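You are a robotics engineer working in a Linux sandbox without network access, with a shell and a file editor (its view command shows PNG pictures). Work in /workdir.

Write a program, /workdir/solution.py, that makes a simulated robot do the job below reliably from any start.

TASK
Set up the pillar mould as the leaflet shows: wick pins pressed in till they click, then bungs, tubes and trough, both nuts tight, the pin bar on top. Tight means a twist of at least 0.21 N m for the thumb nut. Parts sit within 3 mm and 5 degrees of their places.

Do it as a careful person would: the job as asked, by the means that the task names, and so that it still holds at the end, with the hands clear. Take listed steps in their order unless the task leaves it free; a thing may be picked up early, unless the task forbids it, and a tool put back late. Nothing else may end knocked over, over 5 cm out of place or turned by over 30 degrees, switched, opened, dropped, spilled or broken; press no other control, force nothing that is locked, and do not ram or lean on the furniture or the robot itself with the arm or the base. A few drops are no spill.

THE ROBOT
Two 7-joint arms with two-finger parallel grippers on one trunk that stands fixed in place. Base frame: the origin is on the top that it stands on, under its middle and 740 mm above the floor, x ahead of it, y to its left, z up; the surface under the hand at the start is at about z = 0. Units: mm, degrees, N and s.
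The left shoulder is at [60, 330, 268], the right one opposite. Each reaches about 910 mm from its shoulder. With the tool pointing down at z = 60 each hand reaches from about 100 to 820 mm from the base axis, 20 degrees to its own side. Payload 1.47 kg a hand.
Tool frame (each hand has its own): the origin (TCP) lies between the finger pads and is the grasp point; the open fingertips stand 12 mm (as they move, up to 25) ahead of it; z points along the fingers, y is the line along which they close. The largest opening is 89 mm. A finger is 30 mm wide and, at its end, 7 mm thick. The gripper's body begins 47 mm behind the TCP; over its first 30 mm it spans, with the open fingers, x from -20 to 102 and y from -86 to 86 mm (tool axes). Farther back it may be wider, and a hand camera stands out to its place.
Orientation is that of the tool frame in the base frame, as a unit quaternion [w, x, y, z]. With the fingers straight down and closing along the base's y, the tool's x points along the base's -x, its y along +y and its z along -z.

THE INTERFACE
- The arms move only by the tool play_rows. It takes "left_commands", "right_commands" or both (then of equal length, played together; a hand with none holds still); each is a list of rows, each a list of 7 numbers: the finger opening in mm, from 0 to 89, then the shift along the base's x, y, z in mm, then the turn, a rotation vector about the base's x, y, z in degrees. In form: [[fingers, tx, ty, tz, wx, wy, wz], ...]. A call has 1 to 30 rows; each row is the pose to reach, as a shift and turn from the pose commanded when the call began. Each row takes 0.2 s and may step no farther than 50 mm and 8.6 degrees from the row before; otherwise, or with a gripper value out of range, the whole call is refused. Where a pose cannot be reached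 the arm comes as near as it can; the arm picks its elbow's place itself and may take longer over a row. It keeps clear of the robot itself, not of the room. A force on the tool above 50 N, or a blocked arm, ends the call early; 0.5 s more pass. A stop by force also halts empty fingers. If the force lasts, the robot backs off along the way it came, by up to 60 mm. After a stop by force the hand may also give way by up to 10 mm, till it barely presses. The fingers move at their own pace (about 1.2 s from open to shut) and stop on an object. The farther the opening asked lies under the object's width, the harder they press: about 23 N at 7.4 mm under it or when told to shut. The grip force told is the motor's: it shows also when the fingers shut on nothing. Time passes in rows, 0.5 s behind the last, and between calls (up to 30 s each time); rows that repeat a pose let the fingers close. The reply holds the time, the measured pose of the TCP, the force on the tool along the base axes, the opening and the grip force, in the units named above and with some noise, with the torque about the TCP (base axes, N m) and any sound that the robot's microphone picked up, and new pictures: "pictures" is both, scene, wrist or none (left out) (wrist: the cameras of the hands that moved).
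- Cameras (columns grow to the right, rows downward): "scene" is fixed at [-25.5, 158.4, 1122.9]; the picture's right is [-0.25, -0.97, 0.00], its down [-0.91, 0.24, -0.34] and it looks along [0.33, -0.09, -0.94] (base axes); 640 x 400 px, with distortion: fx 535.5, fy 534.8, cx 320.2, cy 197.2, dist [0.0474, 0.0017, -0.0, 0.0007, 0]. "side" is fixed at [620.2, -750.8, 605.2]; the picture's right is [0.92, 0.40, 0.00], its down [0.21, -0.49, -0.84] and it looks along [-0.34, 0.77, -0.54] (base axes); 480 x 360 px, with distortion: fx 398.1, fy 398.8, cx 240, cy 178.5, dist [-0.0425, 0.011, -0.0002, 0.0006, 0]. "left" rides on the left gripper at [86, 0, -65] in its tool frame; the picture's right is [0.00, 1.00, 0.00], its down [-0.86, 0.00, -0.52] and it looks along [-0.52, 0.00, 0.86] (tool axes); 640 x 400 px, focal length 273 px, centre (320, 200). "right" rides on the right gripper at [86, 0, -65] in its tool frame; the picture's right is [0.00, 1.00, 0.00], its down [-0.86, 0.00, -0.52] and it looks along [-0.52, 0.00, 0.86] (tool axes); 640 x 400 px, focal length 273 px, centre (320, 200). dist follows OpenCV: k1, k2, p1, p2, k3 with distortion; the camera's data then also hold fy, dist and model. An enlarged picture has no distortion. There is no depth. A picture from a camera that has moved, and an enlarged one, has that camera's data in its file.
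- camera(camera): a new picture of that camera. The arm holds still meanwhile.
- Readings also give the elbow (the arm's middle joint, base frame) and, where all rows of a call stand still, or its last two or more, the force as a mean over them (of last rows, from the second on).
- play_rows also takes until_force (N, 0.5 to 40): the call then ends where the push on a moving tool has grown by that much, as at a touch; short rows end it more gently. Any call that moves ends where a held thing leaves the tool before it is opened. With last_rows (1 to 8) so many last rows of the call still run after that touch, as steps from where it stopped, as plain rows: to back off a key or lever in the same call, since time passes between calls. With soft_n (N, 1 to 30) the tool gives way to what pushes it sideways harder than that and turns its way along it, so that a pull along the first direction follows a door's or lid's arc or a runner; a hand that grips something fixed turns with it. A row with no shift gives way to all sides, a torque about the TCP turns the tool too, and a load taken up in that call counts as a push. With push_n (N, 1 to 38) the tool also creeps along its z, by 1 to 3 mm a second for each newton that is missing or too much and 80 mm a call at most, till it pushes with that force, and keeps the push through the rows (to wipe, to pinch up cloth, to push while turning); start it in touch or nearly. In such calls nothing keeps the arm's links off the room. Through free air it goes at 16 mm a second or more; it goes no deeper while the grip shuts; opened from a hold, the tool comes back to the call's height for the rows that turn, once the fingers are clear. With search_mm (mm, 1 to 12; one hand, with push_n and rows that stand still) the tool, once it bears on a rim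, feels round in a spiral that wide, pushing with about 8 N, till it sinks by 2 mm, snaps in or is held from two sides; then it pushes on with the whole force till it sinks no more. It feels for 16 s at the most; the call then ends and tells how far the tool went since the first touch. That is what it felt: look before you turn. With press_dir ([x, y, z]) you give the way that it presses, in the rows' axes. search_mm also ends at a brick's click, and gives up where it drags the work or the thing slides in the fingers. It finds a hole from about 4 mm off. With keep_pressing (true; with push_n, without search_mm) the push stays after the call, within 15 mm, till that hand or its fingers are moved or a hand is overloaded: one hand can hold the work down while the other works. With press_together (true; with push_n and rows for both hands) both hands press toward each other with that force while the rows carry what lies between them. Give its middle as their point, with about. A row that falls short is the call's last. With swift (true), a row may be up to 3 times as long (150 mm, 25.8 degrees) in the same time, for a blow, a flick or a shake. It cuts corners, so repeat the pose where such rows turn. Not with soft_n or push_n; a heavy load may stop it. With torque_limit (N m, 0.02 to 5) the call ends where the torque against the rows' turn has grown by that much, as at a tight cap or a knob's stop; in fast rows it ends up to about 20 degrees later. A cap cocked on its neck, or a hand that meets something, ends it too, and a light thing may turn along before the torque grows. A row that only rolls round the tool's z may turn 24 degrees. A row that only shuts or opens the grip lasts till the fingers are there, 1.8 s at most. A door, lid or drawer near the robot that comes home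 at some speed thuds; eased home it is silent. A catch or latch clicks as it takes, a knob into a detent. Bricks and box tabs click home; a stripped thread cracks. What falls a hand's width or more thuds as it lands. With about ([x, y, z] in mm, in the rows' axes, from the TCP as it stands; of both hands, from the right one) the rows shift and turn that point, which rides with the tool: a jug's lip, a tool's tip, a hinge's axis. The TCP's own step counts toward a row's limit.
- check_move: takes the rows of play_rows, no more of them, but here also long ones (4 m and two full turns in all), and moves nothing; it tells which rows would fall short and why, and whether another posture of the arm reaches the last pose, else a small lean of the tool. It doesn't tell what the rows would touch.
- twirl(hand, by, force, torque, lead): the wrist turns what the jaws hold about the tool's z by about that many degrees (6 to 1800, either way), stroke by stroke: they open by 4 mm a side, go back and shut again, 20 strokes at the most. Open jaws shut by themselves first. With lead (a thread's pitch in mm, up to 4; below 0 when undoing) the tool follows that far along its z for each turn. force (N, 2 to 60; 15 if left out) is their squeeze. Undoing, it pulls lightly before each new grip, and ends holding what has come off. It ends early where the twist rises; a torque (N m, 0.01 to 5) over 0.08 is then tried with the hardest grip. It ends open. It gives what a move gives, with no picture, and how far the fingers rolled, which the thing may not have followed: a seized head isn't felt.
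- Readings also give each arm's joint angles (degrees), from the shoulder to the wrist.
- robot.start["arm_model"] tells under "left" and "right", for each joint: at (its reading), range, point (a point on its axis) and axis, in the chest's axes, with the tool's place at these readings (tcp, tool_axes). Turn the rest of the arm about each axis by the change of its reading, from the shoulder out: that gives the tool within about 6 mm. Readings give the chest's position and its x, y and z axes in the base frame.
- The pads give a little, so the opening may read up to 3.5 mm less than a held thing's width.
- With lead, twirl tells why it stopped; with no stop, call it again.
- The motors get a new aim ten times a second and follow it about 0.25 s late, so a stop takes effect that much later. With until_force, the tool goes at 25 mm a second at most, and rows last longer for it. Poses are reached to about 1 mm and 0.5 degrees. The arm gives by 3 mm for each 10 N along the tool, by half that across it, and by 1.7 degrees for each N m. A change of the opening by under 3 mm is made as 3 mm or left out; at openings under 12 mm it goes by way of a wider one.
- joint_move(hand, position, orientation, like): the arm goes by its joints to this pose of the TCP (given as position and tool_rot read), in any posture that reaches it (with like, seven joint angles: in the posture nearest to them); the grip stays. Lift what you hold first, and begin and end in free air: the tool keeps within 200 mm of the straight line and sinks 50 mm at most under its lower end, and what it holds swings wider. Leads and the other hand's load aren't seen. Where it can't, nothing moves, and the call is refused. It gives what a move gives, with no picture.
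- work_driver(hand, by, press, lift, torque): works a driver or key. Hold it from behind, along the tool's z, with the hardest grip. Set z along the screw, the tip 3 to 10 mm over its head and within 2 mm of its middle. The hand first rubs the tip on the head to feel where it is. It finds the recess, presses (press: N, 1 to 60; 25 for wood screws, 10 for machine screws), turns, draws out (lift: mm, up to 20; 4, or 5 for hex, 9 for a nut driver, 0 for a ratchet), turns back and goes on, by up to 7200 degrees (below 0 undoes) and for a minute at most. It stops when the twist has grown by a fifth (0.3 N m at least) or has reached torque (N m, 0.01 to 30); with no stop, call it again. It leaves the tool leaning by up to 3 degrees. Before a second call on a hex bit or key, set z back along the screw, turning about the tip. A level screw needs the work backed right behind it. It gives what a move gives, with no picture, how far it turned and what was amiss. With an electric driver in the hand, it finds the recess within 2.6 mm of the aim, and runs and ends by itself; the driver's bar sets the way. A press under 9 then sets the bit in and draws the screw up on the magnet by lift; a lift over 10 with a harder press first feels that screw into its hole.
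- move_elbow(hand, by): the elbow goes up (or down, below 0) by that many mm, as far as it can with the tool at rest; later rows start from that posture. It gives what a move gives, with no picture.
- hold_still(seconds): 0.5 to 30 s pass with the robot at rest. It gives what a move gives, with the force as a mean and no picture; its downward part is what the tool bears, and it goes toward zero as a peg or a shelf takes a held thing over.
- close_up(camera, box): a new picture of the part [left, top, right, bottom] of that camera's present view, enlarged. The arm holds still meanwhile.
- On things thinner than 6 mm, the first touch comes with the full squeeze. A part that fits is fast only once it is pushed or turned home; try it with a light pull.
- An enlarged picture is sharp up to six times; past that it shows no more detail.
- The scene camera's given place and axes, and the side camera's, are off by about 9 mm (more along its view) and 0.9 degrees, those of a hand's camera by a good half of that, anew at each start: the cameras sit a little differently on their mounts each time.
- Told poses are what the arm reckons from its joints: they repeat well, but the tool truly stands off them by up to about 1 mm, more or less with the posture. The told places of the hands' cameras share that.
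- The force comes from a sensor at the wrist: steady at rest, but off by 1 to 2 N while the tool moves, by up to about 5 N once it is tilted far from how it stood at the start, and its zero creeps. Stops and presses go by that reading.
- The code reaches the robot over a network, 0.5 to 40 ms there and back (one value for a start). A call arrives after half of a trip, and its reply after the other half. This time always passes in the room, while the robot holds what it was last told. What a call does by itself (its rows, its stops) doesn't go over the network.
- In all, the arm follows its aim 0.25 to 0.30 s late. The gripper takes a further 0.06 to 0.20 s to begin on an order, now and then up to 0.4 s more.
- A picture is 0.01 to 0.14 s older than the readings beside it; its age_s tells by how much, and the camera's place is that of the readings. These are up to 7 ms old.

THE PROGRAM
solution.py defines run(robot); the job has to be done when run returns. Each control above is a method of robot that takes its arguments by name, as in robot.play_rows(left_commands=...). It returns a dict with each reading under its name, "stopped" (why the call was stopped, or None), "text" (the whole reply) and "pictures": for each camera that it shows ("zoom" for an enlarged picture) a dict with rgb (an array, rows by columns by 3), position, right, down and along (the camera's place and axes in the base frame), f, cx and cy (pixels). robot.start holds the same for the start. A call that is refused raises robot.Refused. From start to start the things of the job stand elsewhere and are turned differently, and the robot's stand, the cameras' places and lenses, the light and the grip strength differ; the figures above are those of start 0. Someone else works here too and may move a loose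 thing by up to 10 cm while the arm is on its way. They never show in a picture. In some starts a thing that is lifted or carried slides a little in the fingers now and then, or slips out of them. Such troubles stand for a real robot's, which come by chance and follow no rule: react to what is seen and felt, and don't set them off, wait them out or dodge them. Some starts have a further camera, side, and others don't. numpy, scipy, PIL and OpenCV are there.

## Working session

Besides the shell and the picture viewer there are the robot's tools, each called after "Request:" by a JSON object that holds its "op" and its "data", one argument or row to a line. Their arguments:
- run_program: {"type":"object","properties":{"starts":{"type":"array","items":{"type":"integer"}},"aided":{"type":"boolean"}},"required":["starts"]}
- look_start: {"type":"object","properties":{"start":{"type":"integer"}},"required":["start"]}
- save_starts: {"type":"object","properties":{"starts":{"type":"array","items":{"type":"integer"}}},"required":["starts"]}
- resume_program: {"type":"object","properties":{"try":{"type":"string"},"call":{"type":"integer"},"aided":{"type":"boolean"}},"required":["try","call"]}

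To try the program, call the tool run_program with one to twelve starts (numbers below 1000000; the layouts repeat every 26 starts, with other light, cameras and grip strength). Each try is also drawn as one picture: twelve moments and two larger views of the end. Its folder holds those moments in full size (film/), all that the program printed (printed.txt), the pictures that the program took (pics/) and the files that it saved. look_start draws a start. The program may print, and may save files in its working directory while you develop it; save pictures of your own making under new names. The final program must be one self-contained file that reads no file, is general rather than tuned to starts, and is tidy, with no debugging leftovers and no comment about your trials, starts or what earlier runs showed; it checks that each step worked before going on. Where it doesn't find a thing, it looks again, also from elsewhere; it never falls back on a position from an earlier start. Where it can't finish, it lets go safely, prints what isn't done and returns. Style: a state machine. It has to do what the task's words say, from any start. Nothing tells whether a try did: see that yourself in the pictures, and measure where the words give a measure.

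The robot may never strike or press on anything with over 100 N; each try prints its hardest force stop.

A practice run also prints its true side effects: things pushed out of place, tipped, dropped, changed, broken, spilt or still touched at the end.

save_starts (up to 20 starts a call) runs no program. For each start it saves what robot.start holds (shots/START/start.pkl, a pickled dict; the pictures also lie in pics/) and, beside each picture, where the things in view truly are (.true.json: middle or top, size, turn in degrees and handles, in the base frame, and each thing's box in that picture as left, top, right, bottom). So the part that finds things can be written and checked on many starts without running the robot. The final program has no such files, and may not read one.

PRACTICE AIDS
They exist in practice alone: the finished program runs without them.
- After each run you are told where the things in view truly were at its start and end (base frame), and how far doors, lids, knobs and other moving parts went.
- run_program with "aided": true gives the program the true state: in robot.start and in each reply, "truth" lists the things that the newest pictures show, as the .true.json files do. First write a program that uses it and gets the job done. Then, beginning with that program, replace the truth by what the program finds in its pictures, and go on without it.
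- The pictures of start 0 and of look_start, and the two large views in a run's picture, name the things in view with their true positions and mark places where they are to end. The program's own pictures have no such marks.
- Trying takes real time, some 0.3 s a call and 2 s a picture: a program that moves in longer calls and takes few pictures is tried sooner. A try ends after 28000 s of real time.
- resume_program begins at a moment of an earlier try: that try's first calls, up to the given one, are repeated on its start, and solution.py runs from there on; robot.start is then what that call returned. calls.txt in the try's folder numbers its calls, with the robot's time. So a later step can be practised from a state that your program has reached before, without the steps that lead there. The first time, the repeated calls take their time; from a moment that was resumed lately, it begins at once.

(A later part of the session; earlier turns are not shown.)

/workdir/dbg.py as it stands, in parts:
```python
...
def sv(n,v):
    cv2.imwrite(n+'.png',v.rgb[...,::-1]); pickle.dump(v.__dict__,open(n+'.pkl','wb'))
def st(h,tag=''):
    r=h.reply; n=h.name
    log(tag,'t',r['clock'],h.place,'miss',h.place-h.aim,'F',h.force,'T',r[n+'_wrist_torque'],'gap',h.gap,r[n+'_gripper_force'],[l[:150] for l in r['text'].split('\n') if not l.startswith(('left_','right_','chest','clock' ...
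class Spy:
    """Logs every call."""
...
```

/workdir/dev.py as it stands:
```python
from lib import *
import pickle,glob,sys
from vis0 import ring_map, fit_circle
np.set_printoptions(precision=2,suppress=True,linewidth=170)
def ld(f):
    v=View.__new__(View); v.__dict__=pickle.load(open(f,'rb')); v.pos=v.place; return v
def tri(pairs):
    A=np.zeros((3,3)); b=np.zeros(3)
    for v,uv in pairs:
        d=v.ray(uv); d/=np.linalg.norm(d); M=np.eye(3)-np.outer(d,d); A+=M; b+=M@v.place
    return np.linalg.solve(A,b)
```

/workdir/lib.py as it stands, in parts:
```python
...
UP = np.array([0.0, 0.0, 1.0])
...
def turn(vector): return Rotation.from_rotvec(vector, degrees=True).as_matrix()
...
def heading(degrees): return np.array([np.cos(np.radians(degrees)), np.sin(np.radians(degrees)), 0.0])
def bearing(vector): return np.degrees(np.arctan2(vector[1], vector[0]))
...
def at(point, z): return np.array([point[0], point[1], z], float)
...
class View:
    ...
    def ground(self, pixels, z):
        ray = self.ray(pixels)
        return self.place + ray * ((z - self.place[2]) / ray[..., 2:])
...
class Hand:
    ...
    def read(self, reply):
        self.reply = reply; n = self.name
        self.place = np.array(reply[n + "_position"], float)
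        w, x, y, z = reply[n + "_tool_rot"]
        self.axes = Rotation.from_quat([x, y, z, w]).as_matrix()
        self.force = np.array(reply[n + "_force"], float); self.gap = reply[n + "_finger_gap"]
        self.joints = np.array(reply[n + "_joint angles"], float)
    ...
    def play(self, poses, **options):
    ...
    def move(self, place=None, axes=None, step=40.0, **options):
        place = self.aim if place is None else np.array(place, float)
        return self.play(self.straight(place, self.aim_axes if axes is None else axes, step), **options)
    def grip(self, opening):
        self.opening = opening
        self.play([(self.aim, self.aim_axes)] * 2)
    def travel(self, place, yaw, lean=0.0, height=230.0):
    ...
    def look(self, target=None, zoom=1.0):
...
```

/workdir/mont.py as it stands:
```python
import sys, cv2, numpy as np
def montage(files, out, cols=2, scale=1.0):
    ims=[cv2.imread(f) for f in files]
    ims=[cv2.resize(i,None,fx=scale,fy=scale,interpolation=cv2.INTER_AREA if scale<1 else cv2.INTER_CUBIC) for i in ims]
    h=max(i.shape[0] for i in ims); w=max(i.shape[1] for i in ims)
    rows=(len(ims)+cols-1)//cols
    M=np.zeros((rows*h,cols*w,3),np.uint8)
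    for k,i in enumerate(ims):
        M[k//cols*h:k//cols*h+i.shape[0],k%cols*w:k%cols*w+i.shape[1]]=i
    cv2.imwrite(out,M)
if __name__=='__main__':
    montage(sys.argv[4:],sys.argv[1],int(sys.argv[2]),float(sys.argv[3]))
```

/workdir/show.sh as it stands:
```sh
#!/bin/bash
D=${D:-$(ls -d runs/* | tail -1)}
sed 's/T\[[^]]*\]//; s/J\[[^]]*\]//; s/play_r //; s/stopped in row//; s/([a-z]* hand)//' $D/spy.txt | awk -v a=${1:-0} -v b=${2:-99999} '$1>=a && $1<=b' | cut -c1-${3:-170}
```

View /workdir/m.png

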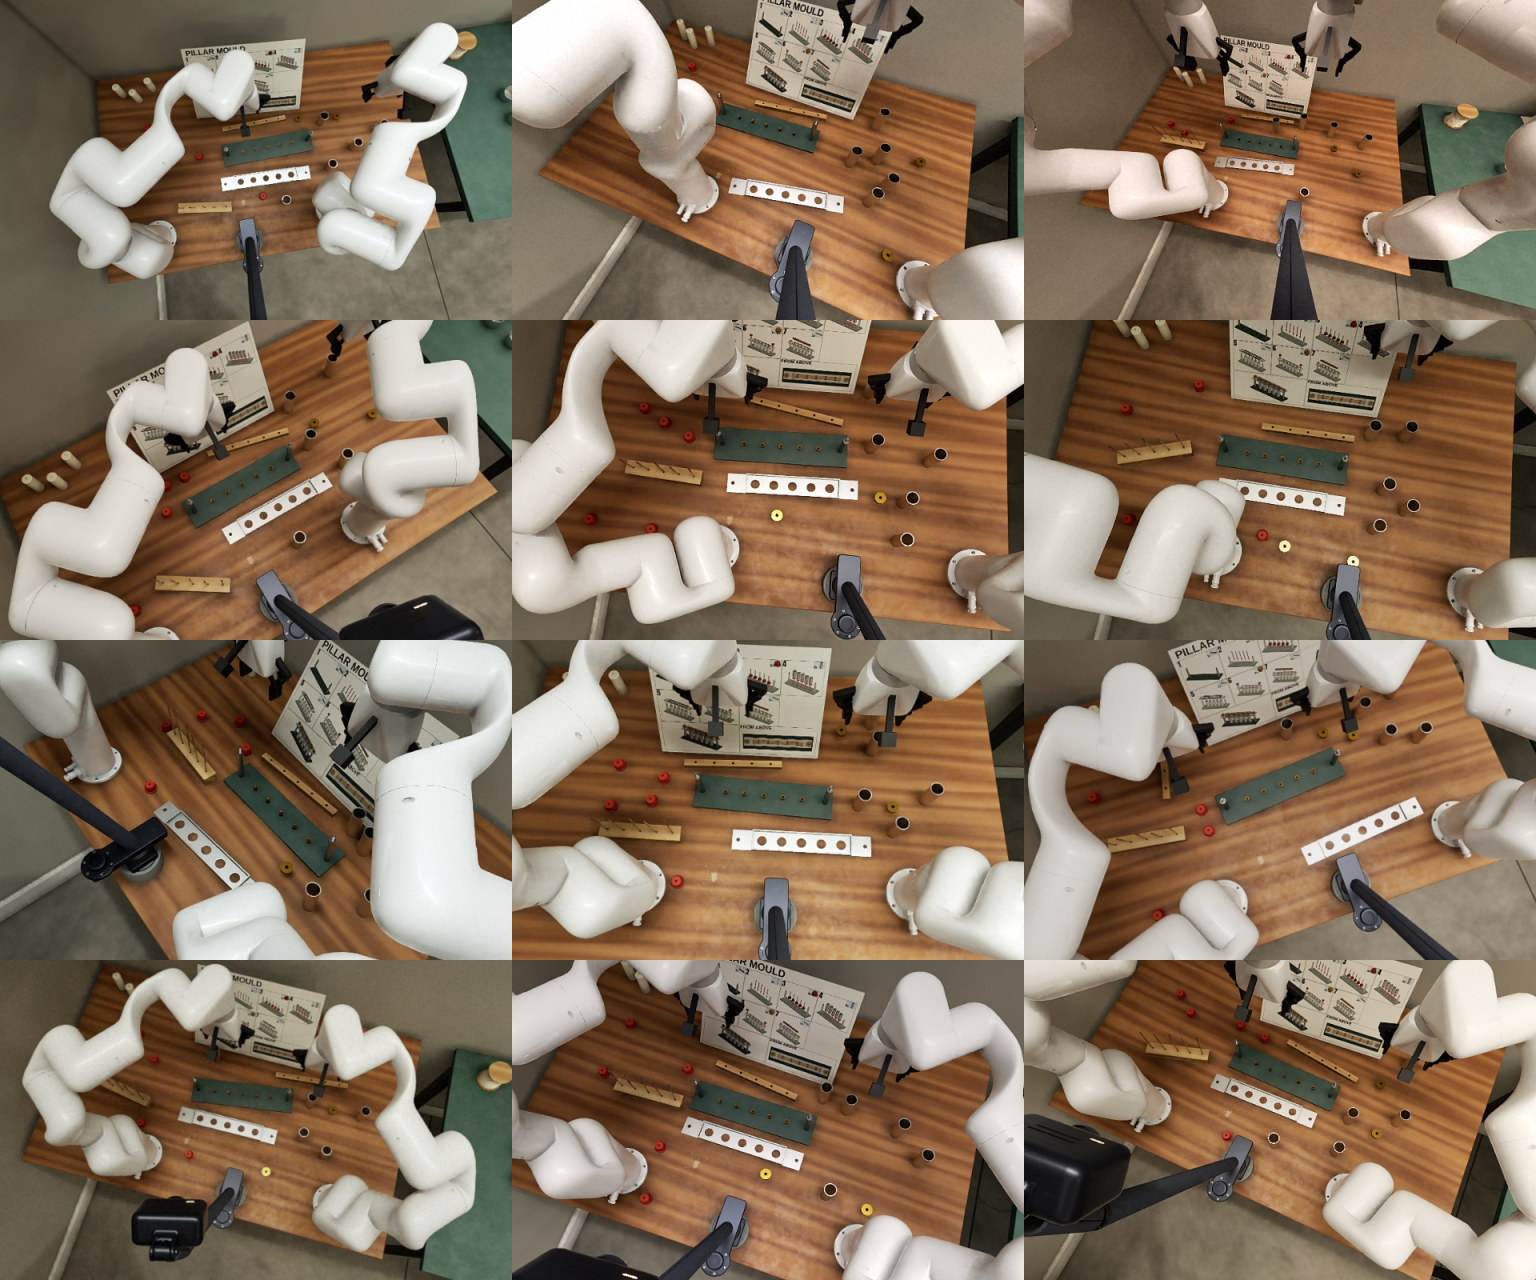

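```bash
cd /workdir && head -c 700 shots/1/pics/000_scene.true.json; echo; python - <<'E'
import json,glob,pickle
for s in range(26):
    T={}
    for f in glob.glob(f'shots/{s}/pics/*.true.json'):
        d=json.load(open(f))
        for t in (d if isinstance(d,list) else d.get('things',d)):
            p=t.get('middle') or t.get('top') or [0,0,0]
            T[(t['name'],tuple(round(x) for x in p))]=t
    o={}
    for (n,p),t in T.items(): o.setdefault(n,[]).append((p[0],p[1])+((round(t['turn']),) if n in('mould base','pin bar','pouring trough') and 'turn' in t else ()))
    if s==0: print({k[0]:v.get('size') for k,v in T.items()})
    print(s,' '.join(f"{n.split()[-1]}:{','.join('(%s)'%' '.join(map(str,q)) for q in v)}" for n,v in sorted(o.items())))
E
```

```text
{"time_s": 0.0, "things": [{"name": "mould base", "centre": [337.0, -126.0, 63.0], "size": [360.0, 90.0, 126.0], "yaw": -88.0, "tilt": 0, "foot_top_z": [0.0, 126.0], "box": [276, 161, 392, 209]}, {"name": "bung", "centre": [344.0, 147.0, 10.0], "size": [34.0, 34.0, 20.0], "yaw": 65.0, "tilt": 0, "foot_top_z": [0.0, 20.0], "box": [243, 191, 255, 201]}, {"name": "mould tube", "centre": [342.0, -572.0, 45.0], "size": [32.0, 32.0, 90.0], "yaw": -28.0, "tilt": 0, "foot_top_z": [0.0, 90.0], "box": [464, 149, 485, 165]}, {"name": "bung", "centre": [493.0, 337.0, 10.0], "size": [34.0, 34.0, 20.0], "yaw": 61.0, "tilt": 0, "foot_top_z": [0.0, 20.0], "box": [179, 155, 189, 164]}, {"name": "mould tube",
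{'mould base': [360.0, 90.0, 126.0], 'bung': [34.0, 34.0, 20.0], 'mould tube': [32.0, 32.0, 90.0], 'pouring trough': [350.0, 52.0, 16.0], 'pin bar': [260.0, 18.0, 16.0], 'wick pin': [4.0, 4.0, 135.0]}
0 bung:(0 0) base:(0 0) tube:(0 0) bar:(0 0) trough:(0 0) pin:(0 0)
1 bung:(0 0) base:(0 0) tube:(0 0) bar:(0 0) trough:(0 0) nut:(0 0) pin:(0 0)
2 bung:(0 0) base:(0 0) tube:(0 0) bar:(0 0) trough:(0 0) pin:(0 0)
3 bung:(0 0) base:(0 0) tube:(0 0) bar:(0 0) trough:(0 0) pin:(0 0)
4 bung:(0 0) base:(0 0) tube:(0 0) bar:(0 0) trough:(0 0) pin:(0 0)
5 bung:(0 0) base:(0 0) tube:(0 0) bar:(0 0) trough:(0 0) pin:(0 0)
6 bung:(0 0) base:(0 0) tube:(0 0) bar:(0 0) trough:(0 0) pin:(0 0)
7 bung:(0 0) base:(0 0) tube:(0 0) bar:(0 0) trough:(0 0) pin:(0 0)
8 bung:(0 0) base:(0 0) tube:(0 0) bar:(0 0) trough:(0 0) pin:(0 0)
9 bung:(0 0) base:(0 0) tube:(0 0) bar:(0 0) trough:(0 0) pin:(0 0)
10 bung:(0 0) base:(0 0) tube:(0 0) bar:(0 0) trough:(0 0) pin:(0 0)
11 bung:(0 0) base:(0 0) tube:(0 0) bar:(0 0) trough:(0 0) pin:(0 0)
12 bung:(0 0) base:(0 0) tube:(0 0) bar:(0 0) trough:(0 0) pin:(0 0)
13 bung:(0 0) base:(0 0) tube:(0 0) bar:(0 0) trough:(0 0) pin:(0 0)
14 bung:(0 0) base:(0 0) tube:(0 0) bar:(0 0) trough:(0 0) pin:(0 0)
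15 bung:(0 0) base:(0 0) tube:(0 0) bar:(0 0) trough:(0 0) pin:(0 0)
16 bung:(0 0) base:(0 0) tube:(0 0) bar:(0 0) trough:(0 0) pin:(0 0)
17 bung:(0 0) base:(0 0) tube:(0 0) bar:(0 0) trough:(0 0) pin:(0 0)
18 bung:(0 0) base:(0 0) tube:(0 0) bar:(0 0) trough:(0 0) pin:(0 0)
19 bung:(0 0) base:(0 0) tube:(0 0) bar:(0 0) trough:(0 0) pin:(0 0)
20 bung:(0 0) base:(0 0) tube:(0 0) bar:(0 0) trough:(0 0) pin:(0 0)
21 bung:(0 0) base:(0 0) tube:(0 0) bar:(0 0) trough:(0 0) pin:(0 0)
22 bung:(0 0) base:(0 0) tube:(0 0) bar:(0 0) trough:(0 0) pin:(0 0)
23 bung:(0 0) base:(0 0) tube:(0 0) bar:(0 0) trough:(0 0) pin:(0 0)
24 bung:(0 0) base:(0 0) tube:(0 0) bar:(0 0) trough:(0 0) pin:(0 0)
25 bung:(0 0) base:(0 0) tube:(0 0) bar:(0 0) trough:(0 0) pin:(0 0)
```

```bash
cd /workdir && cat > truth.py <<'E'
import json,glob
def truth(s):
    T={}
    for f in glob.glob(f'/workdir/shots/{s%26}/pics/*.true.json'):
        for t in json.load(open(f))['things']: T[(t['name'],tuple(t['centre']))]=t
    o={}
    for t in T.values(): o.setdefault(t['name'].split()[-1],[]).append(t)
    return o
if __name__=='__main__':
    for s in range(26):
        o=truth(s)
        if s==1: print(o['nut'])
        print(s,' '.join(f"{n}:"+''.join('(%d %d%s)'%(*t['centre'][:2],' %d'%t['yaw'] if n in('base','bar','trough') else '') for t in (v[:1] if n=='pin' else v)) for n,v in sorted(o.items())))
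E
python truth.py
```

```text
0 bar:(466 124 91) base:(340 82 -94) bung:(264 533)(337 425)(438 458)(170 273)(340 361) pin:(227 405) trough:(195 10 -100) tube:(315 -405)(531 -176)(197 -265)(410 -234)(439 -97)
[{'name': 'thumb nut', 'centre': [420.0, -423.0, 12.0], 'size': [30.0, 30.0, 24.0], 'yaw': -95.0, 'tilt': 0, 'foot_top_z': [0.0, 24.0], 'box': [33, 124, 57, 137]}, {'name': 'thumb nut', 'centre': [437.0, -267.0, 12.0], 'size': [30.0, 30.0, 24.0], 'yaw': 76.0, 'tilt': 0, 'foot_top_z': [0.0, 24.0], 'box': [150, 136, 176, 158]}]
1 bar:(445 -89 -87) base:(337 -126 -88) bung:(344 147)(493 337)(465 249)(150 -77)(404 361) nut:(420 -423)(437 -267) pin:(145 186) trough:(218 -100 -91) tube:(342 -572)(118 -154)(409 -354)(287 -459)(222 -347)
2 bar:(459 177 97) base:(362 229 -87) bung:(93 477)(509 605)(129 550)(389 575)(405 653) pin:(269 566) trough:(158 80 -78) tube:(230 -156)(336 -72)(506 -119)(377 -146)(290 -186)
3 bar:(472 196 92) base:(330 200 -90) bung:(352 648)(137 521)(317 564)(434 370)(135 425) pin:(257 615) trough:(220 198 -85) tube:(420 141)(463 21)(118 -31)(442 -114)(406 -260)
4 bar:(448 -180 -104) base:(339 -92 -90) bung:(405 411)(452 41)(456 102)(381 137)(185 335) pin:(203 236) trough:(226 -148 -91) tube:(482 -350)(107 -135)(238 -386)(344 -331)(526 -535)
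5 bar:(454 151 -100) base:(347 184 -88) bung:(354 436)(424 567)(95 500)(388 508)(107 662) pin:(247 565) trough:(244 144 -88) tube:(125 -138)(368 -58)(526 -44)(227 -148)(345 -214)
6 bar:(420 142 -90) base:(333 200 -90) bung:(105 581)(514 473)(410 661)(118 221)(145 426) pin:(266 623) trough:(230 189 -90) tube:(439 -29)(451 -122)(181 -66)(289 -80)(243 -143)
7 bar:(435 -62 94) base:(336 -109 -89) bung:(402 115)(455 211)(279 328)(382 300)(128 173) pin:(270 268) trough:(135 -67 95) tube:(317 -405)(233 -320)(425 -304)(442 -253)(529 -365)
8 bar:(388 121 -89) base:(298 37 -94) bung:(262 430)(378 424)(280 327)(344 302)(73 240) pin:(191 419) trough:(179 -63 89) tube:(303 -383)(215 -294)(283 -209)(521 -251)(440 -250)
9 bar:(505 366 -12) base:(315 85 -85) bung:(512 493)(89 497)(447 580)(320 313)(257 310) pin:(296 549) trough:(124 -87 95) tube:(473 -304)(322 -327)(452 21)(347 -237)(442 -200)
10 bar:(464 -166 95) base:(348 58 -82) bung:(155 372)(402 481)(92 179)(480 492)(396 405) pin:(262 545) trough:(228 80 -89) tube:(461 189)(374 -363)(211 -266)(250 -181)(376 -181)
11 bar:(428 74 83) base:(330 50 -90) bung:(398 279)(311 510)(487 502)(153 264)(8 244) pin:(280 430) trough:(235 50 -90) tube:(169 -213)(421 -202)(435 -129)(335 -428)(399 -352)
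12 bar:(423 -98 83) base:(323 -8 -90) bung:(71 71)(400 372)(421 108)(428 201)(448 436) pin:(225 411) trough:(224 20 -88) tube:(332 -387)(275 -249)(517 -355)(164 -251)(110 -71)
13 bar:(128 -1 -94) base:(324 96 -89) bung:(471 265)(142 195)(464 464)(373 419)(410 350) pin:(198 528) trough:(229 80 -91) tube:(472 69)(479 -108)(172 -252)(412 121)(238 -132)
14 bar:(436 79 82) base:(327 70 -89) bung:(444 469)(527 374)(464 289)(192 377)(160 288) pin:(354 539) trough:(235 100 -90) tube:(263 -171)(133 40)(434 -185)(421 -353)(442 -98)
15 bar:(414 -148 -91) base:(340 -121 -90) bung:(456 287)(232 360)(466 164)(265 176)(451 76) pin:(112 183) trough:(225 -143 -91) tube:(476 -221)(283 -379)(365 -415)(197 -371)(441 -558)
16 bar:(379 179 79) base:(284 157 -90) bung:(92 666)(97 533)(142 433)(292 590)(75 234) pin:(225 571) trough:(185 138 -89) tube:(73 -224)(382 -23)(241 -220)(405 -89)(213 -154)
17 bar:(443 230 -92) base:(344 191 -95) bung:(124 227)(155 393)(169 618)(478 532)(80 497) pin:(221 515) trough:(222 119 -84) tube:(379 -271)(92 51)(502 -119)(392 -148)(255 -187)
18 bar:(432 202 -96) base:(333 217 -92) bung:(399 705)(95 566)(195 441)(332 651)(454 544) pin:(265 595) trough:(235 200 -90) tube:(318 -249)(108 62)(425 0)(120 -175)(184 -177)
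19 bar:(456 -147 -89) base:(330 -87 -87) bung:(100 -30)(147 77)(406 359)(498 260)(132 169) pin:(324 357) trough:(226 -77 -91) tube:(291 -430)(446 -376)(136 -253)(417 -517)(98 -413)
20 bar:(428 -28 -94) base:(334 2 -94) bung:(409 358)(478 312)(392 266)(97 207)(448 180) pin:(274 388) trough:(229 22 -91) tube:(91 -49)(129 -215)(103 -152)(344 -308)(258 -332)
21 bar:(435 -61 81) base:(334 16 -90) bung:(555 443)(359 344)(279 525)(442 261)(290 412) pin:(152 410) trough:(155 31 68) tube:(415 -429)(539 -219)(399 -335)(346 -411)(268 -364)
22 bar:(455 -50 -86) base:(340 -79 -91) bung:(240 415)(423 348)(339 377)(397 181)(120 210) pin:(268 330) trough:(152 -58 72) tube:(406 -520)(439 -225)(406 -418)(162 -270)(235 -596)
23 bar:(420 101 -98) base:(296 34 -100) bung:(339 258)(107 254)(471 423)(171 270)(348 525) pin:(258 415) trough:(119 -79 96) tube:(190 -319)(276 -370)(240 -260)(338 -408)(492 -271)
24 bar:(454 211 -95) base:(339 162 -86) bung:(364 617)(161 272)(353 391)(290 563)(447 455) pin:(197 618) trough:(235 200 -90) tube:(295 -309)(79 -69)(243 -37)(374 -86)(452 -194)
25 bar:(396 -41 -105) base:(286 57 -92) bung:(539 306)(286 536)(385 254)(-11 123)(195 273) pin:(283 445) trough:(136 43 -89) tube:(301 -219)(175 -180)(338 -308)(53 -72)(387 -219)
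```

```bash
cd /workdir && python - <<'E'
import pickle,numpy as np
np.set_printoptions(precision=0,suppress=True,linewidth=200)
for s in range(26):
    d=pickle.load(open(f'shots/{s}/start.pkl','rb'))
    print(s,*[f"{np.array(d[h+'_position'])} {np.array(d[h+'_joint angles'])} e{np.array(d[h+'_elbow'])}" for h in('left','right')], np.round(d['left_tool_rot'],1).tolist(), list(d['pictures']))
d=pickle.load(open(f'shots/0/start.pkl','rb'))
np.set_printoptions(precision=3)
for k,v in d['arm_model']['left'].items(): print(k,v)
print([j['range'] for j in d['arm_model']['right']['joints']], d['arm_model']['right']['joints'][0])
E
```

```text
0 [405. 224. 326.] [  83.  -40.  -47.  122.  -28.   88. -135.] e[ 79. 492. 517.] [ 375. -113.  394.] [  56.  -18.  -17.  107.   -5.   90. -140.] e[  49. -374.  562.] [0.0, -0.0, 1.0, 0.0] ['scene', 'right', 'left', 'side']
1 [390. -36. 329.] [  36.    3.   12.   97.   -1.   80. -132.] e[106. 282. 558.] [ 361. -449.  364.] [-55. -33.  23. 122.  12.  89. 145.] e[   9. -221.  540.] [0.0, 0.0, 1.0, 0.0] ['scene', 'right', 'left', 'side']
2 [116. 727. 361.] [-79. -15.  -2. 110.  -1.  84.  98.] e[ 54. 307. 565.] [463.  15. 348.] [  34.   11.    8.   84.   -2.   85. -138.] e[ 145. -265.  546.] [-0.0, 0.0, 1.0, 0.0] ['scene', 'right', 'left', 'side']
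3 [339. 315. 390.] [  55.  -46.  -29.  121.  -21.  100. -150.] e[-22. 490. 505.] [392.  -1. 397.] [  40.   -1.    5.   90.    0.   91. -135.] e[  95. -295.  562.] [0.0, 0.0, 1.0, 0.0] ['scene', 'right', 'left', 'side']
4 [390. -31. 317.] [  43.    2.    5.  100.   -0.   78. -132.] e[103. 285. 559.] [ 422. -472.  326.] [-64. -22.  35. 119.  13.  80. 147.] e[  55. -253.  555.] [0.0, 0.0, 1.0, 0.0] ['scene', 'right', 'left', 'side']
5 [345. 309. 364.] [  68.  -52.  -36.  125.  -28.  101. -141.] e[ 12. 532. 481.] [389. -48. 319.] [  37.   -9.    4.  112.    1.   77. -140.] e[  63. -324.  566.] [0.0, 0.0, 1.0, 0.0] ['scene', 'right', 'left', 'side']
6 [117. 727. 356.] [-79. -15.  -2. 111.  -0.  84.  99.] e[ 53. 306. 565.] [516. -17. 311.] [  12.   16.   27.   84.   -8.   81. -141.] e[ 180. -280.  536.] [0.0, 0.0, 1.0, 0.0] ['scene', 'right', 'left', 'side']
7 [389.  43. 307.] [  32.   -8.    8.  113.    1.   75. -140.] e[ 63. 319. 565.] [ 372. -275.  354.] [  73.  -46.  -39.  123.  -27.   96. -139.] e[  38. -515.  500.] [0.0, -0.0, 1.0, 0.0] ['scene', 'right', 'left', 'side']
8 [373. 117. 321.] [  39.  -20.   -4.  121.   -1.   78. -144.] e[ 25. 363. 562.] [ 352. -172.  340.] [  62.  -32.  -25.  125.  -13.   85. -138.] e[  25. -442.  541.] [0.0, 0.0, 1.0, 0.0] ['scene', 'right', 'left', 'side']
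9 [363. 287. 367.] [  66.  -45.  -35.  122.  -24.   96. -144.] e[ 15. 504. 506.] [389. -44. 317.] [  37.   -8.    4.  111.    0.   77. -139.] e[  66. -322.  566.] [-0.0, -0.0, 1.0, 0.0] ['scene', 'right', 'left', 'side']
10 [377. 106. 387.] [  49.  -17.  -12.  108.   -3.   89. -142.] e[ 45. 363. 564.] [ 351. -174.  391.] [  64.  -31.  -25.  116.  -13.   93. -138.] e[  32. -439.  544.] [-0.0, 0.0, 1.0, 0.0] ['scene', 'right', 'left', 'side']
11 [427. 179. 309.] [  39.  -16.  -15.  120.   -4.   76. -154.] e[ 41. 362. 563.] [ 408. -220.  324.] [  78.  -35.  -45.  122.  -24.   85. -139.] e[  68. -473.  529.] [-0.0, -0.0, 1.0, 0.0] ['scene', 'right', 'left', 'side']
12 [317.  41. 411.] [  40.  -16.    7.  103.    2.   93. -134.] e[ 34. 343. 564.] [ 361. -289.  348.] [  72.  -50.  -39.  126.  -29.   97. -139.] e[  30. -530.  486.] [0.0, 0.0, 1.0, 0.0] ['scene', 'right', 'left', 'side']
13 [349. 304. 367.] [  56.  -45.  -31.  124.  -21.   96. -149.] e[-16. 490. 507.] [389. -46. 333.] [  37.   -9.    3.  109.    0.   80. -140.] e[  64. -323.  566.] [-0.0, -0.0, 1.0, 0.0] ['scene', 'right', 'left', 'side']
14 [371. 278. 332.] [  66.  -44.  -38.  127.  -25.   90. -143.] e[ 18. 503. 506.] [ 378. -100.  357.] [  53.  -17.  -14.  113.   -4.   84. -140.] e[  48. -368.  563.] [0.0, -0.0, 1.0, 0.0] ['scene', 'right', 'left', 'side']
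15 [462. -32. 354.] [  34.   14.   10.   80.   -2.   87. -136.] e[154. 256. 541.] [ 337. -510.  312.] [-54. -30.  16. 130.   8.  80. 138.] e[  10. -236.  546.] [0.0, -0.0, 1.0, -0.0] ['scene', 'right', 'left', 'side']
16 [ 95. 622. 356.] [-77. -36.  -4. 127.  -3.  88. 100.] e[ 27. 207. 537.] [391. -30. 324.] [  38.   -6.    4.  108.    0.   78. -138.] e[  73. -315.  565.] [-0.0, 0.0, 1.0, 0.0] ['scene', 'right', 'left', 'side']
17 [370. 385. 301.] [-34. -34.  18. 134.  10.  79. 159.] e[-34. 248. 538.] [390.  27. 374.] [  43.    2.    5.   90.   -0.   87. -133.] e[ 105. -283.  559.] [-0.0, -0.0, 1.0, -0.0] ['scene', 'right', 'left', 'side']
18 [370. 514. 317.] [-41. -23.   8. 125.   3.  78. 146.] e[ 13. 280. 558.] [385.  72. 318.] [  47.    8.    5.   93.   -1.   79. -128.] e[ 119. -261.  552.] [-0.0, -0.0, 1.0, -0.0] ['scene', 'right', 'left', 'side']
19 [320.  28. 411.] [  40.  -14.    8.  101.    2.   93. -132.] e[ 42. 336. 565.] [ 328. -330.  357.] [  72.  -61.  -36.  127.  -32.  106. -137.] e[  16. -564.  447.] [0.0, 0.0, 1.0, 0.0] ['scene', 'right', 'left', 'side']
20 [372. 121. 312.] [  39.  -20.   -4.  123.   -2.   77. -145.] e[ 23. 366. 561.] [ 350. -175.  348.] [  62.  -33.  -25.  124.  -13.   87. -138.] e[  24. -445.  540.] [0.0, 0.0, 1.0, 0.0] ['scene', 'right', 'left', 'side']
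21 [386.  66. 352.] [  34.  -11.    4.  109.    1.   83. -142.] e[ 52. 330. 566.] [ 425. -264.  344.] [  89.  -46.  -52.  116.  -35.   96. -136.] e[  99. -519.  495.] [0.0, -0.0, 1.0, 0.0] ['scene', 'right', 'left', 'side']
22 [317.  46. 411.] [  40.  -16.    6.  104.    2.   93. -134.] e[ 32. 347. 564.] [ 372. -275.  313.] [  71.  -48.  -41.  130.  -29.   90. -139.] e[  32. -523.  493.] [0.0, -0.0, 1.0, 0.0] ['scene', 'right', 'left', 'side']
23 [384.  79. 394.] [  39.  -12.   -1.  102.   -0.   90. -142.] e[ 54. 336. 566.] [ 339. -197.  361.] [  62.  -37.  -25.  124.  -14.   90. -138.] e[  15. -462.  531.] [0.0, -0.0, 1.0, 0.0] ['scene', 'right', 'left', 'side']
24 [ 78. 730. 392.] [-84. -14.  -3. 104.  -1.  89.  93.] e[ 56. 311. 565.] [318.  40. 397.] [  51.   -4.    4.   93.    0.   90. -125.] e[  78. -302.  564.] [0.0, 0.0, 1.0, 0.0] ['scene', 'right', 'left', 'side']
25 [340. 193. 350.] [  63.  -37.  -25.  126.  -15.   88. -138.] e[ 17. 463. 531.] [381. -91. 387.] [  48.  -14.   -9.  106.   -2.   89. -141.] e[  51. -352.  565.] [0.0, 0.0, 1.0, 0.0] ['scene', 'right', 'left', 'side']
at [83.27, -39.53, -47.22, 121.55, -27.95, 87.97, -135.41]
range [[-175.0, 175.0], [-116.0, 118.0], [-175.0, 175.0], [-3.0, 181.0], [-175.0, 175.0], [-95.0, 178.0], [-175.0, 175.0]]
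point [[60.0, 330.0, 0.0], [60.0, 330.0, 0.0], [38.1, 515.2, 226.0], [79.6, 492.4, 248.7], [350.8, 276.6, 305.1], [350.8, 276.6, 305.1], [405.1, 223.4, 208.2]]
axis [[0.0, 0.0, -1.0], [0.9931, 0.1173, 0.0], [0.0746, -0.6321, -0.7712], [0.6081, 0.6418, -0.4672], [-0.7126, 0.7007, 0.0351], [0.7012, 0.713, 0.0014], [-0.0012, -0.0008, 1.0]]
slides [False, False, False, False, False, False, False]
tcp [405.3, 223.5, 58.4]
tool_axes [[-1.0, -0.0012, -0.0012], [-0.0012, 1.0, 0.0008], [0.0012, 0.0008, -1.0]]Traceback (most recent call last):
  File "<stdin>", line 9, in <module>
KeyError: 'joints'
```

```bash
cd /workdir && cat > exp.py <<'E'
def run(robot):
    robot=Spy(robot)
    L=Hand(robot,'left'); R=Hand(robot,'right'); R.opening=45; L.opening=40
    L.mount=np.array([6.1,-5.03,-10,-0.26,-0.03,0.33]); R.mount=np.array([-4.04,-1.73,7.67,0.29,0.28,0.2])
    B=np.array([339.7,82.6,0]); u=heading(86.01); s=B-u*160
    R.grip(10)
    z=R.aim_axes.copy()
    R.play([(R.aim,turn([0,0,-1.0*k])@z) for k in range(1,13)],torque_limit=0.25); st(R,'tq')
    R.read(robot.hold_still(seconds=1)); st(R,'hold')
    R.grip(45); st(R,'open'); R.move(at(R.aim,230))
    R.opening=36
    R.travel([466,124,110],271); sv('bar0',R.look()); sv('bar1',R.look(np.array([466,124,16]),2))
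    R.move([466,124,28],step=4,until_force=4); sv('bar2',R.look()); R.grip(0); R.move(R.aim+UP*30,step=10)
    R.travel(at(B,200),266,height=200); R.move(at(B,181),step=5); sv('bar3',R.look()); sv('bar4',R.look(at(B,160),2))
    R.move(at(B,144),step=2,until_force=3); sv('bar5',R.look()); R.grip(36); R.move(at(B,220)); sv('bar6',R.look())
    R.opening=0; R.travel(at(s-u*50,60),176); R.move(at(s+u*10,60),step=2,until_force=25); R.move(at(s-u*50,60))
E
cat lib.py dbg.py exp.py > solution.py
```

```text
(no output)
```

Request:
{"op": "resume_program", "data": {
  "try": "runs/017_start0",
  "call": 159
}}

```text
start 0: the program ran to its end; ended at 550 s after 25 calls; force stops 2, the hardest at 72 N; side effects: pm nut1 is still touched; picture: runs/018_start0/film.png
truly, at the start (base frame, mm): mould base middle [340.0, 82.0, 63.0], turned -94.0 degrees; bung middle [264.0, 533.0, 10.0], turned 72.0 degrees; mould tube middle [315.0, -405.0, 45.0], turned -96.0 degrees; bung middle [337.0, 425.0, 10.0], turned 102.0 degrees; mould tube middle [531.0, -176.0, 45.0], turned -14.0 degrees; bung middle [438.0, 458.0, 10.0], turned -154.0 degrees; mould tube middle [197.0, -265.0, 45.0], turned -142.0 degrees; bung middle [170.0, 273.0, 10.0], turned -113.0 degrees; mould tube middle [410.0, -234.0, 45.0], turned -179.0 degrees; bung middle [340.0, 361.0, 10.0], turned 47.0 degrees; mould tube middle [439.0, -97.0, 45.0], turned -166.0 degrees; pouring trough middle [195.0, 10.0, 8.0], turned -100.0 degrees; pin bar middle [466.0, 124.0, 8.0], turned 91.0 degrees; wick pin middle [227.0, 405.0, 74.0], turned 93.0 degrees; wick pin middle [230.0, 364.0, 74.0], turned 93.0 degrees; wick pin middle [235.0, 323.0, 74.0], turned 93.0 degrees
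truly, at the end (base frame, mm): mould base middle [340.0, 82.0, 63.0], turned -94.0 degrees; bung middle [337.0, 33.0, 22.0], turned -4.0 degrees; mould tube middle [336.0, 33.0, 61.0], turned -15.0 degrees; bung middle [343.0, 132.0, 22.0], turned 95.0 degrees; mould tube middle [340.0, 83.0, 61.0], turned -19.0 degrees; bung middle [340.0, 83.0, 22.0], turned -131.0 degrees; mould tube middle [197.0, -265.0, 45.0], turned -142.0 degrees; bung middle [170.0, 273.0, 10.0], turned -113.0 degrees; mould tube middle [344.0, 132.0, 61.0], turned 176.0 degrees; bung middle [346.0, 182.0, 22.0], turned 32.0 degrees; mould tube middle [346.0, 181.0, 61.0], turned -80.0 degrees; pouring trough middle [340.0, 82.0, 114.0], turned -94.0 degrees; pin bar middle [491.0, 186.0, 8.0], turned 91.0 degrees; wick pin middle [346.0, 182.0, 80.0], turned 86.0 degrees; wick pin middle [343.0, 132.0, 80.0], turned 86.0 degrees; wick pin middle [340.0, 82.0, 80.0], turned 86.0 degrees
```

```bash
cd /workdir && cut -c1-250 runs/018_start0/log.txt; ./show.sh; python mont.py m.png 3 0.8 runs/018_start0/bar[013456].png
```

```text
tq t 518.5 [327.5 -77.7 152.3] miss [0. 0. 0.] F [0.6 0.3 0.5] T [0.04, 0.09, 0.07] gap 28.8 23.2 ['stopped in row 3 (right hand): the torque grew by the amount asked; the commanded pose is now the measured one']
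hold t 520.0 [327.5 -77.7 152.3] miss [0. 0. 0.] F [0.7 0.3 0.6] T [0.01, 0.12, 0.16] gap 28.8 22.8 []
open t 521.4 [327.5 -77.7 152.3] miss [0. 0. 0.] F [0.5 0.1 0.5] T [-0.03, 0.08, 0.01] gap 45.1 0.0 []
1 r  t517.5 [327.5, -77.7, 152.3] F[0.4, 0.0, 0.8]  g28.8/23.2 
2 r {'torque_limit': 0.25} t518.5 [327.5, -77.7, 152.3] F[0.6, 0.3, 0.5]  g28.8/23.2  [' 3 : the torque grew by the amount asked; the commanded pose is now the measured o
3 hold_s r {'seconds': 1} t520.0 [327.5, -77.7, 152.3] F[0.7, 0.3, 0.6]  g28.8/22.8 
4 r  t521.4 [327.5, -77.7, 152.3] F[0.5, 0.1, 0.5]  g45.1/0.0 
5 r  t522.4 [326.8, -78.0, 229.8] F[0.8, 0.0, 0.5]  g45.1/0.1 
6 r  t526.0 [465.9, 124.9, 110.6] F[0.4, 0.4, 1.1]  g36.5/0.1 
7 camera r 
8 close_ r 
9 r {'until_force': 4} t530.3 [466.1, 123.8, 40.5] F[-0.3, -0.8, 2.9]  g36.0/0.1 
10 r {'until_force': 4} t531.4 [466.4, 123.3, 40.4] F[0.5, -0.1, 0.6]  g36.5/0.0  [' 3 : TOUCH']
11 camera r 
12 r  t533.0 [465.9, 123.8, 40.2] F[0.6, -0.1, 0.6]  g0.0/16.9 
13 r  t534.2 [466.2, 123.8, 69.7] F[0.4, 0.0, 0.3]  g0.0/16.8 
14 r  t536.5 [339.5, 83.0, 199.3] F[0.5, 0.1, 0.3]  g0.0/17.2 
15 r  t537.9 [339.2, 83.2, 180.7] F[0.7, 0.0, 0.5]  g0.0/16.9 
16 camera r 
17 close_ r 
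18 r {'until_force': 3} t540.2 [339.2, 83.2, 171.1] F[0.3, -0.3, 1.2]  g0.0/17.0  [' 8 : TOUCH']
19 camera r 
20 r  t541.8 [339.2, 83.2, 171.1] F[0.6, 0.0, 0.5]  g36.0/0.0 
21 r  t542.8 [339.3, 82.2, 220.0] F[0.5, -0.1, 0.6]  g36.0/0.0 
22 camera r 
23 r  t547.3 [325.2, -129.3, 101.0] F[0.7, -0.5, 1.2]  g0.0/0.1  [' 18 : the force on the tool passed its limit at 50 N (the readings are from after the stop); the comman
24 r {'until_force': 25} t549.1 [326.8, -125.2, 101.0] F[1.2, -1.9, 3.5]  g0.0/0.2  [' 6 : TOUCH']
25 r  t550.1 [327.9, -123.8, 99.9] F[1.2, -1.2, 2.1]  g0.0/0.2  [' 2 : the force on the tool passed its limit at 72 N (the readings are from after the stop); the commande
```

View /workdir/m.png

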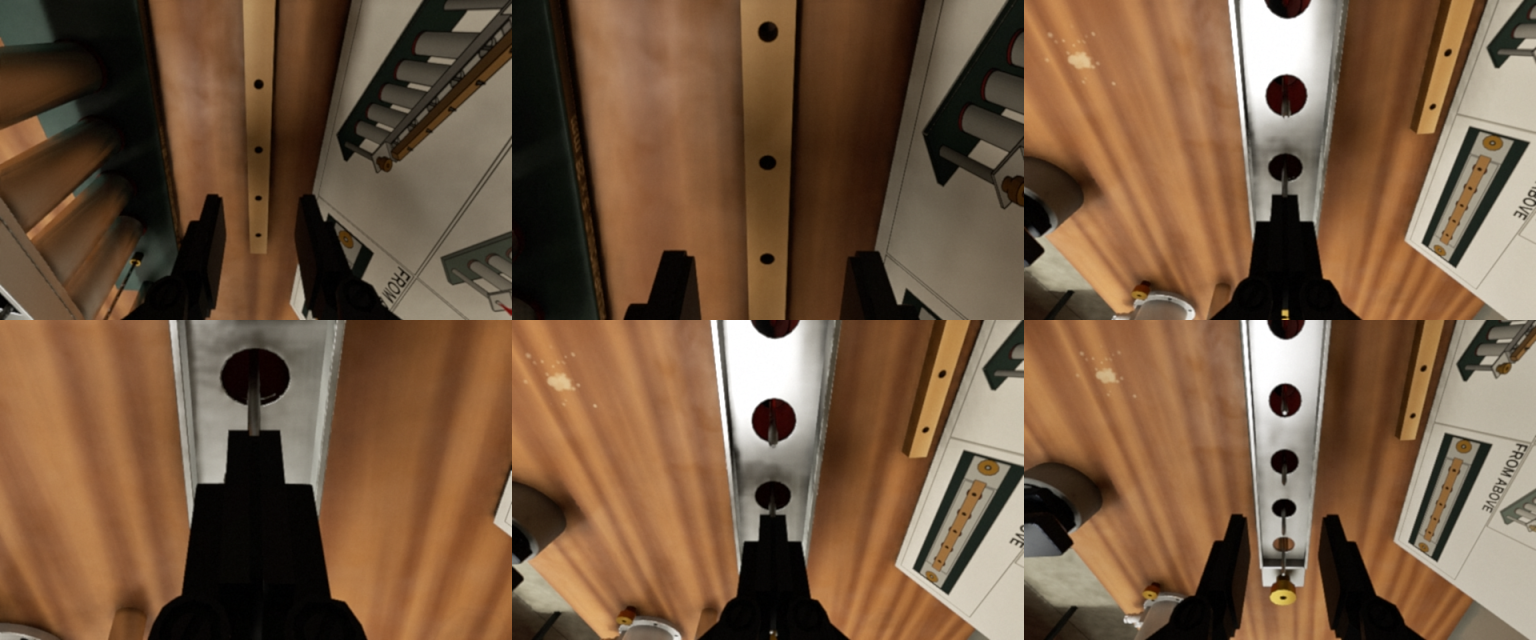

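```bash
cd /workdir && python mont.py m.png 2 1 runs/018_start0/bar[02].png; cat > t4.py <<'E'
from dev import *
v=ld('runs/018_start0/bar0.pkl')
for uv in [(352/0.8,3/0.8),(333/0.8,100/0.8),(292/0.8,300/0.8)]: print(v.ground(uv,0))
v=ld('runs/018_start0/bar6.pkl')
for uv in [((1395-1024)/0.8,(533-320)/0.8),((1462-1024)/0.8,(330-320)/0.8)]: print(v.ground(uv,0))
E
python t4.py
```

```text
[521.21 220.06   0.  ]
[521.68 159.32   0.  ]
[ 521.25 -139.56    0.  ]
[ 520.35 -123.6     0.  ]
[531.1  166.57   0.  ]
```

View /workdir/m.png

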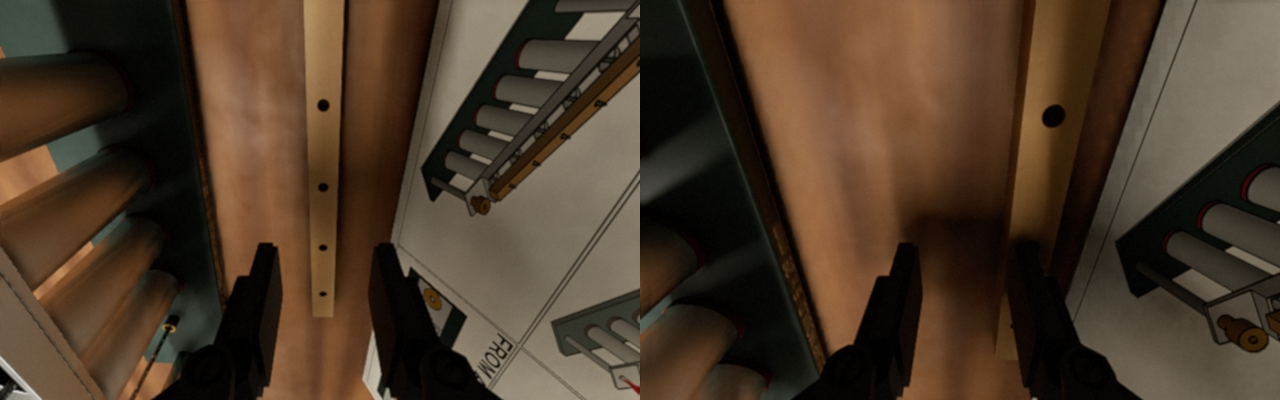

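```bash
cd /workdir && cat > exp.py <<'E'
def run(robot):
    robot=Spy(robot)
    L=Hand(robot,'left'); R=Hand(robot,'right'); L.side=1; R.side=-1
    def go(h,az,r,z,lean,rel=180):
        az*=h.side
        h.travel(at(h.shoulder+r*heading(az)[:2],z),az+rel,lean)
        if abs(h.joints[2])>12:
            h.read(robot.move_elbow(hand=h.name,by=200))
    for h in sorted((L,R),key=lambda h:h.side*h.place[1]):
        go(h,-15,360,380,-15)
    for h in (L,R): sv(f's_{h.name}_A',h.look())
    b=[t for t in robot.start['truth'] if t['name']=='mould base'][0]
    B=np.array(b['centre'],float); u=heading(b['yaw']+180)
    lim=np.degrees(np.arcsin(np.clip((B[1]+560-330)/380,-1,0.96)))
    for h in (L,R):
        m=lim if h is L else 75
        go(h,min(28,m),380,380,-15); sv(f's_{h.name}_C',h.look())
        if m>40: go(h,m,380,380,-15); sv(f's_{h.name}_D',h.look())
    for h in (R,L):
        go(h,-42,400,380,-15); sv(f's_{h.name}_B',h.look())
        go(h,-75,330,380,-15); sv(f's_{h.name}_E',h.look())
        k=min((-1,0,1),key=lambda k:abs(np.linalg.norm((B+u*50*k)[:2]-h.shoulder)-430)); s=at(B+u*50*k,22)
        az=bearing(s[:2]-h.shoulder)
        for i,(rel,z,lean) in enumerate([(80,175,0),(180,280,0),(180,175,-25),(280,175,0),(240,132,0)]):
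            h.travel(at(s,z),az+rel,lean,height=175 if i else 280); sv(f'c_{h.name}_{i}',h.look(s,1.6))
        go(h,lim if h is L else 75,380,380,-15)
E
cat lib.py dbg.py exp.py > solution.py
```

```text
(no output)
```

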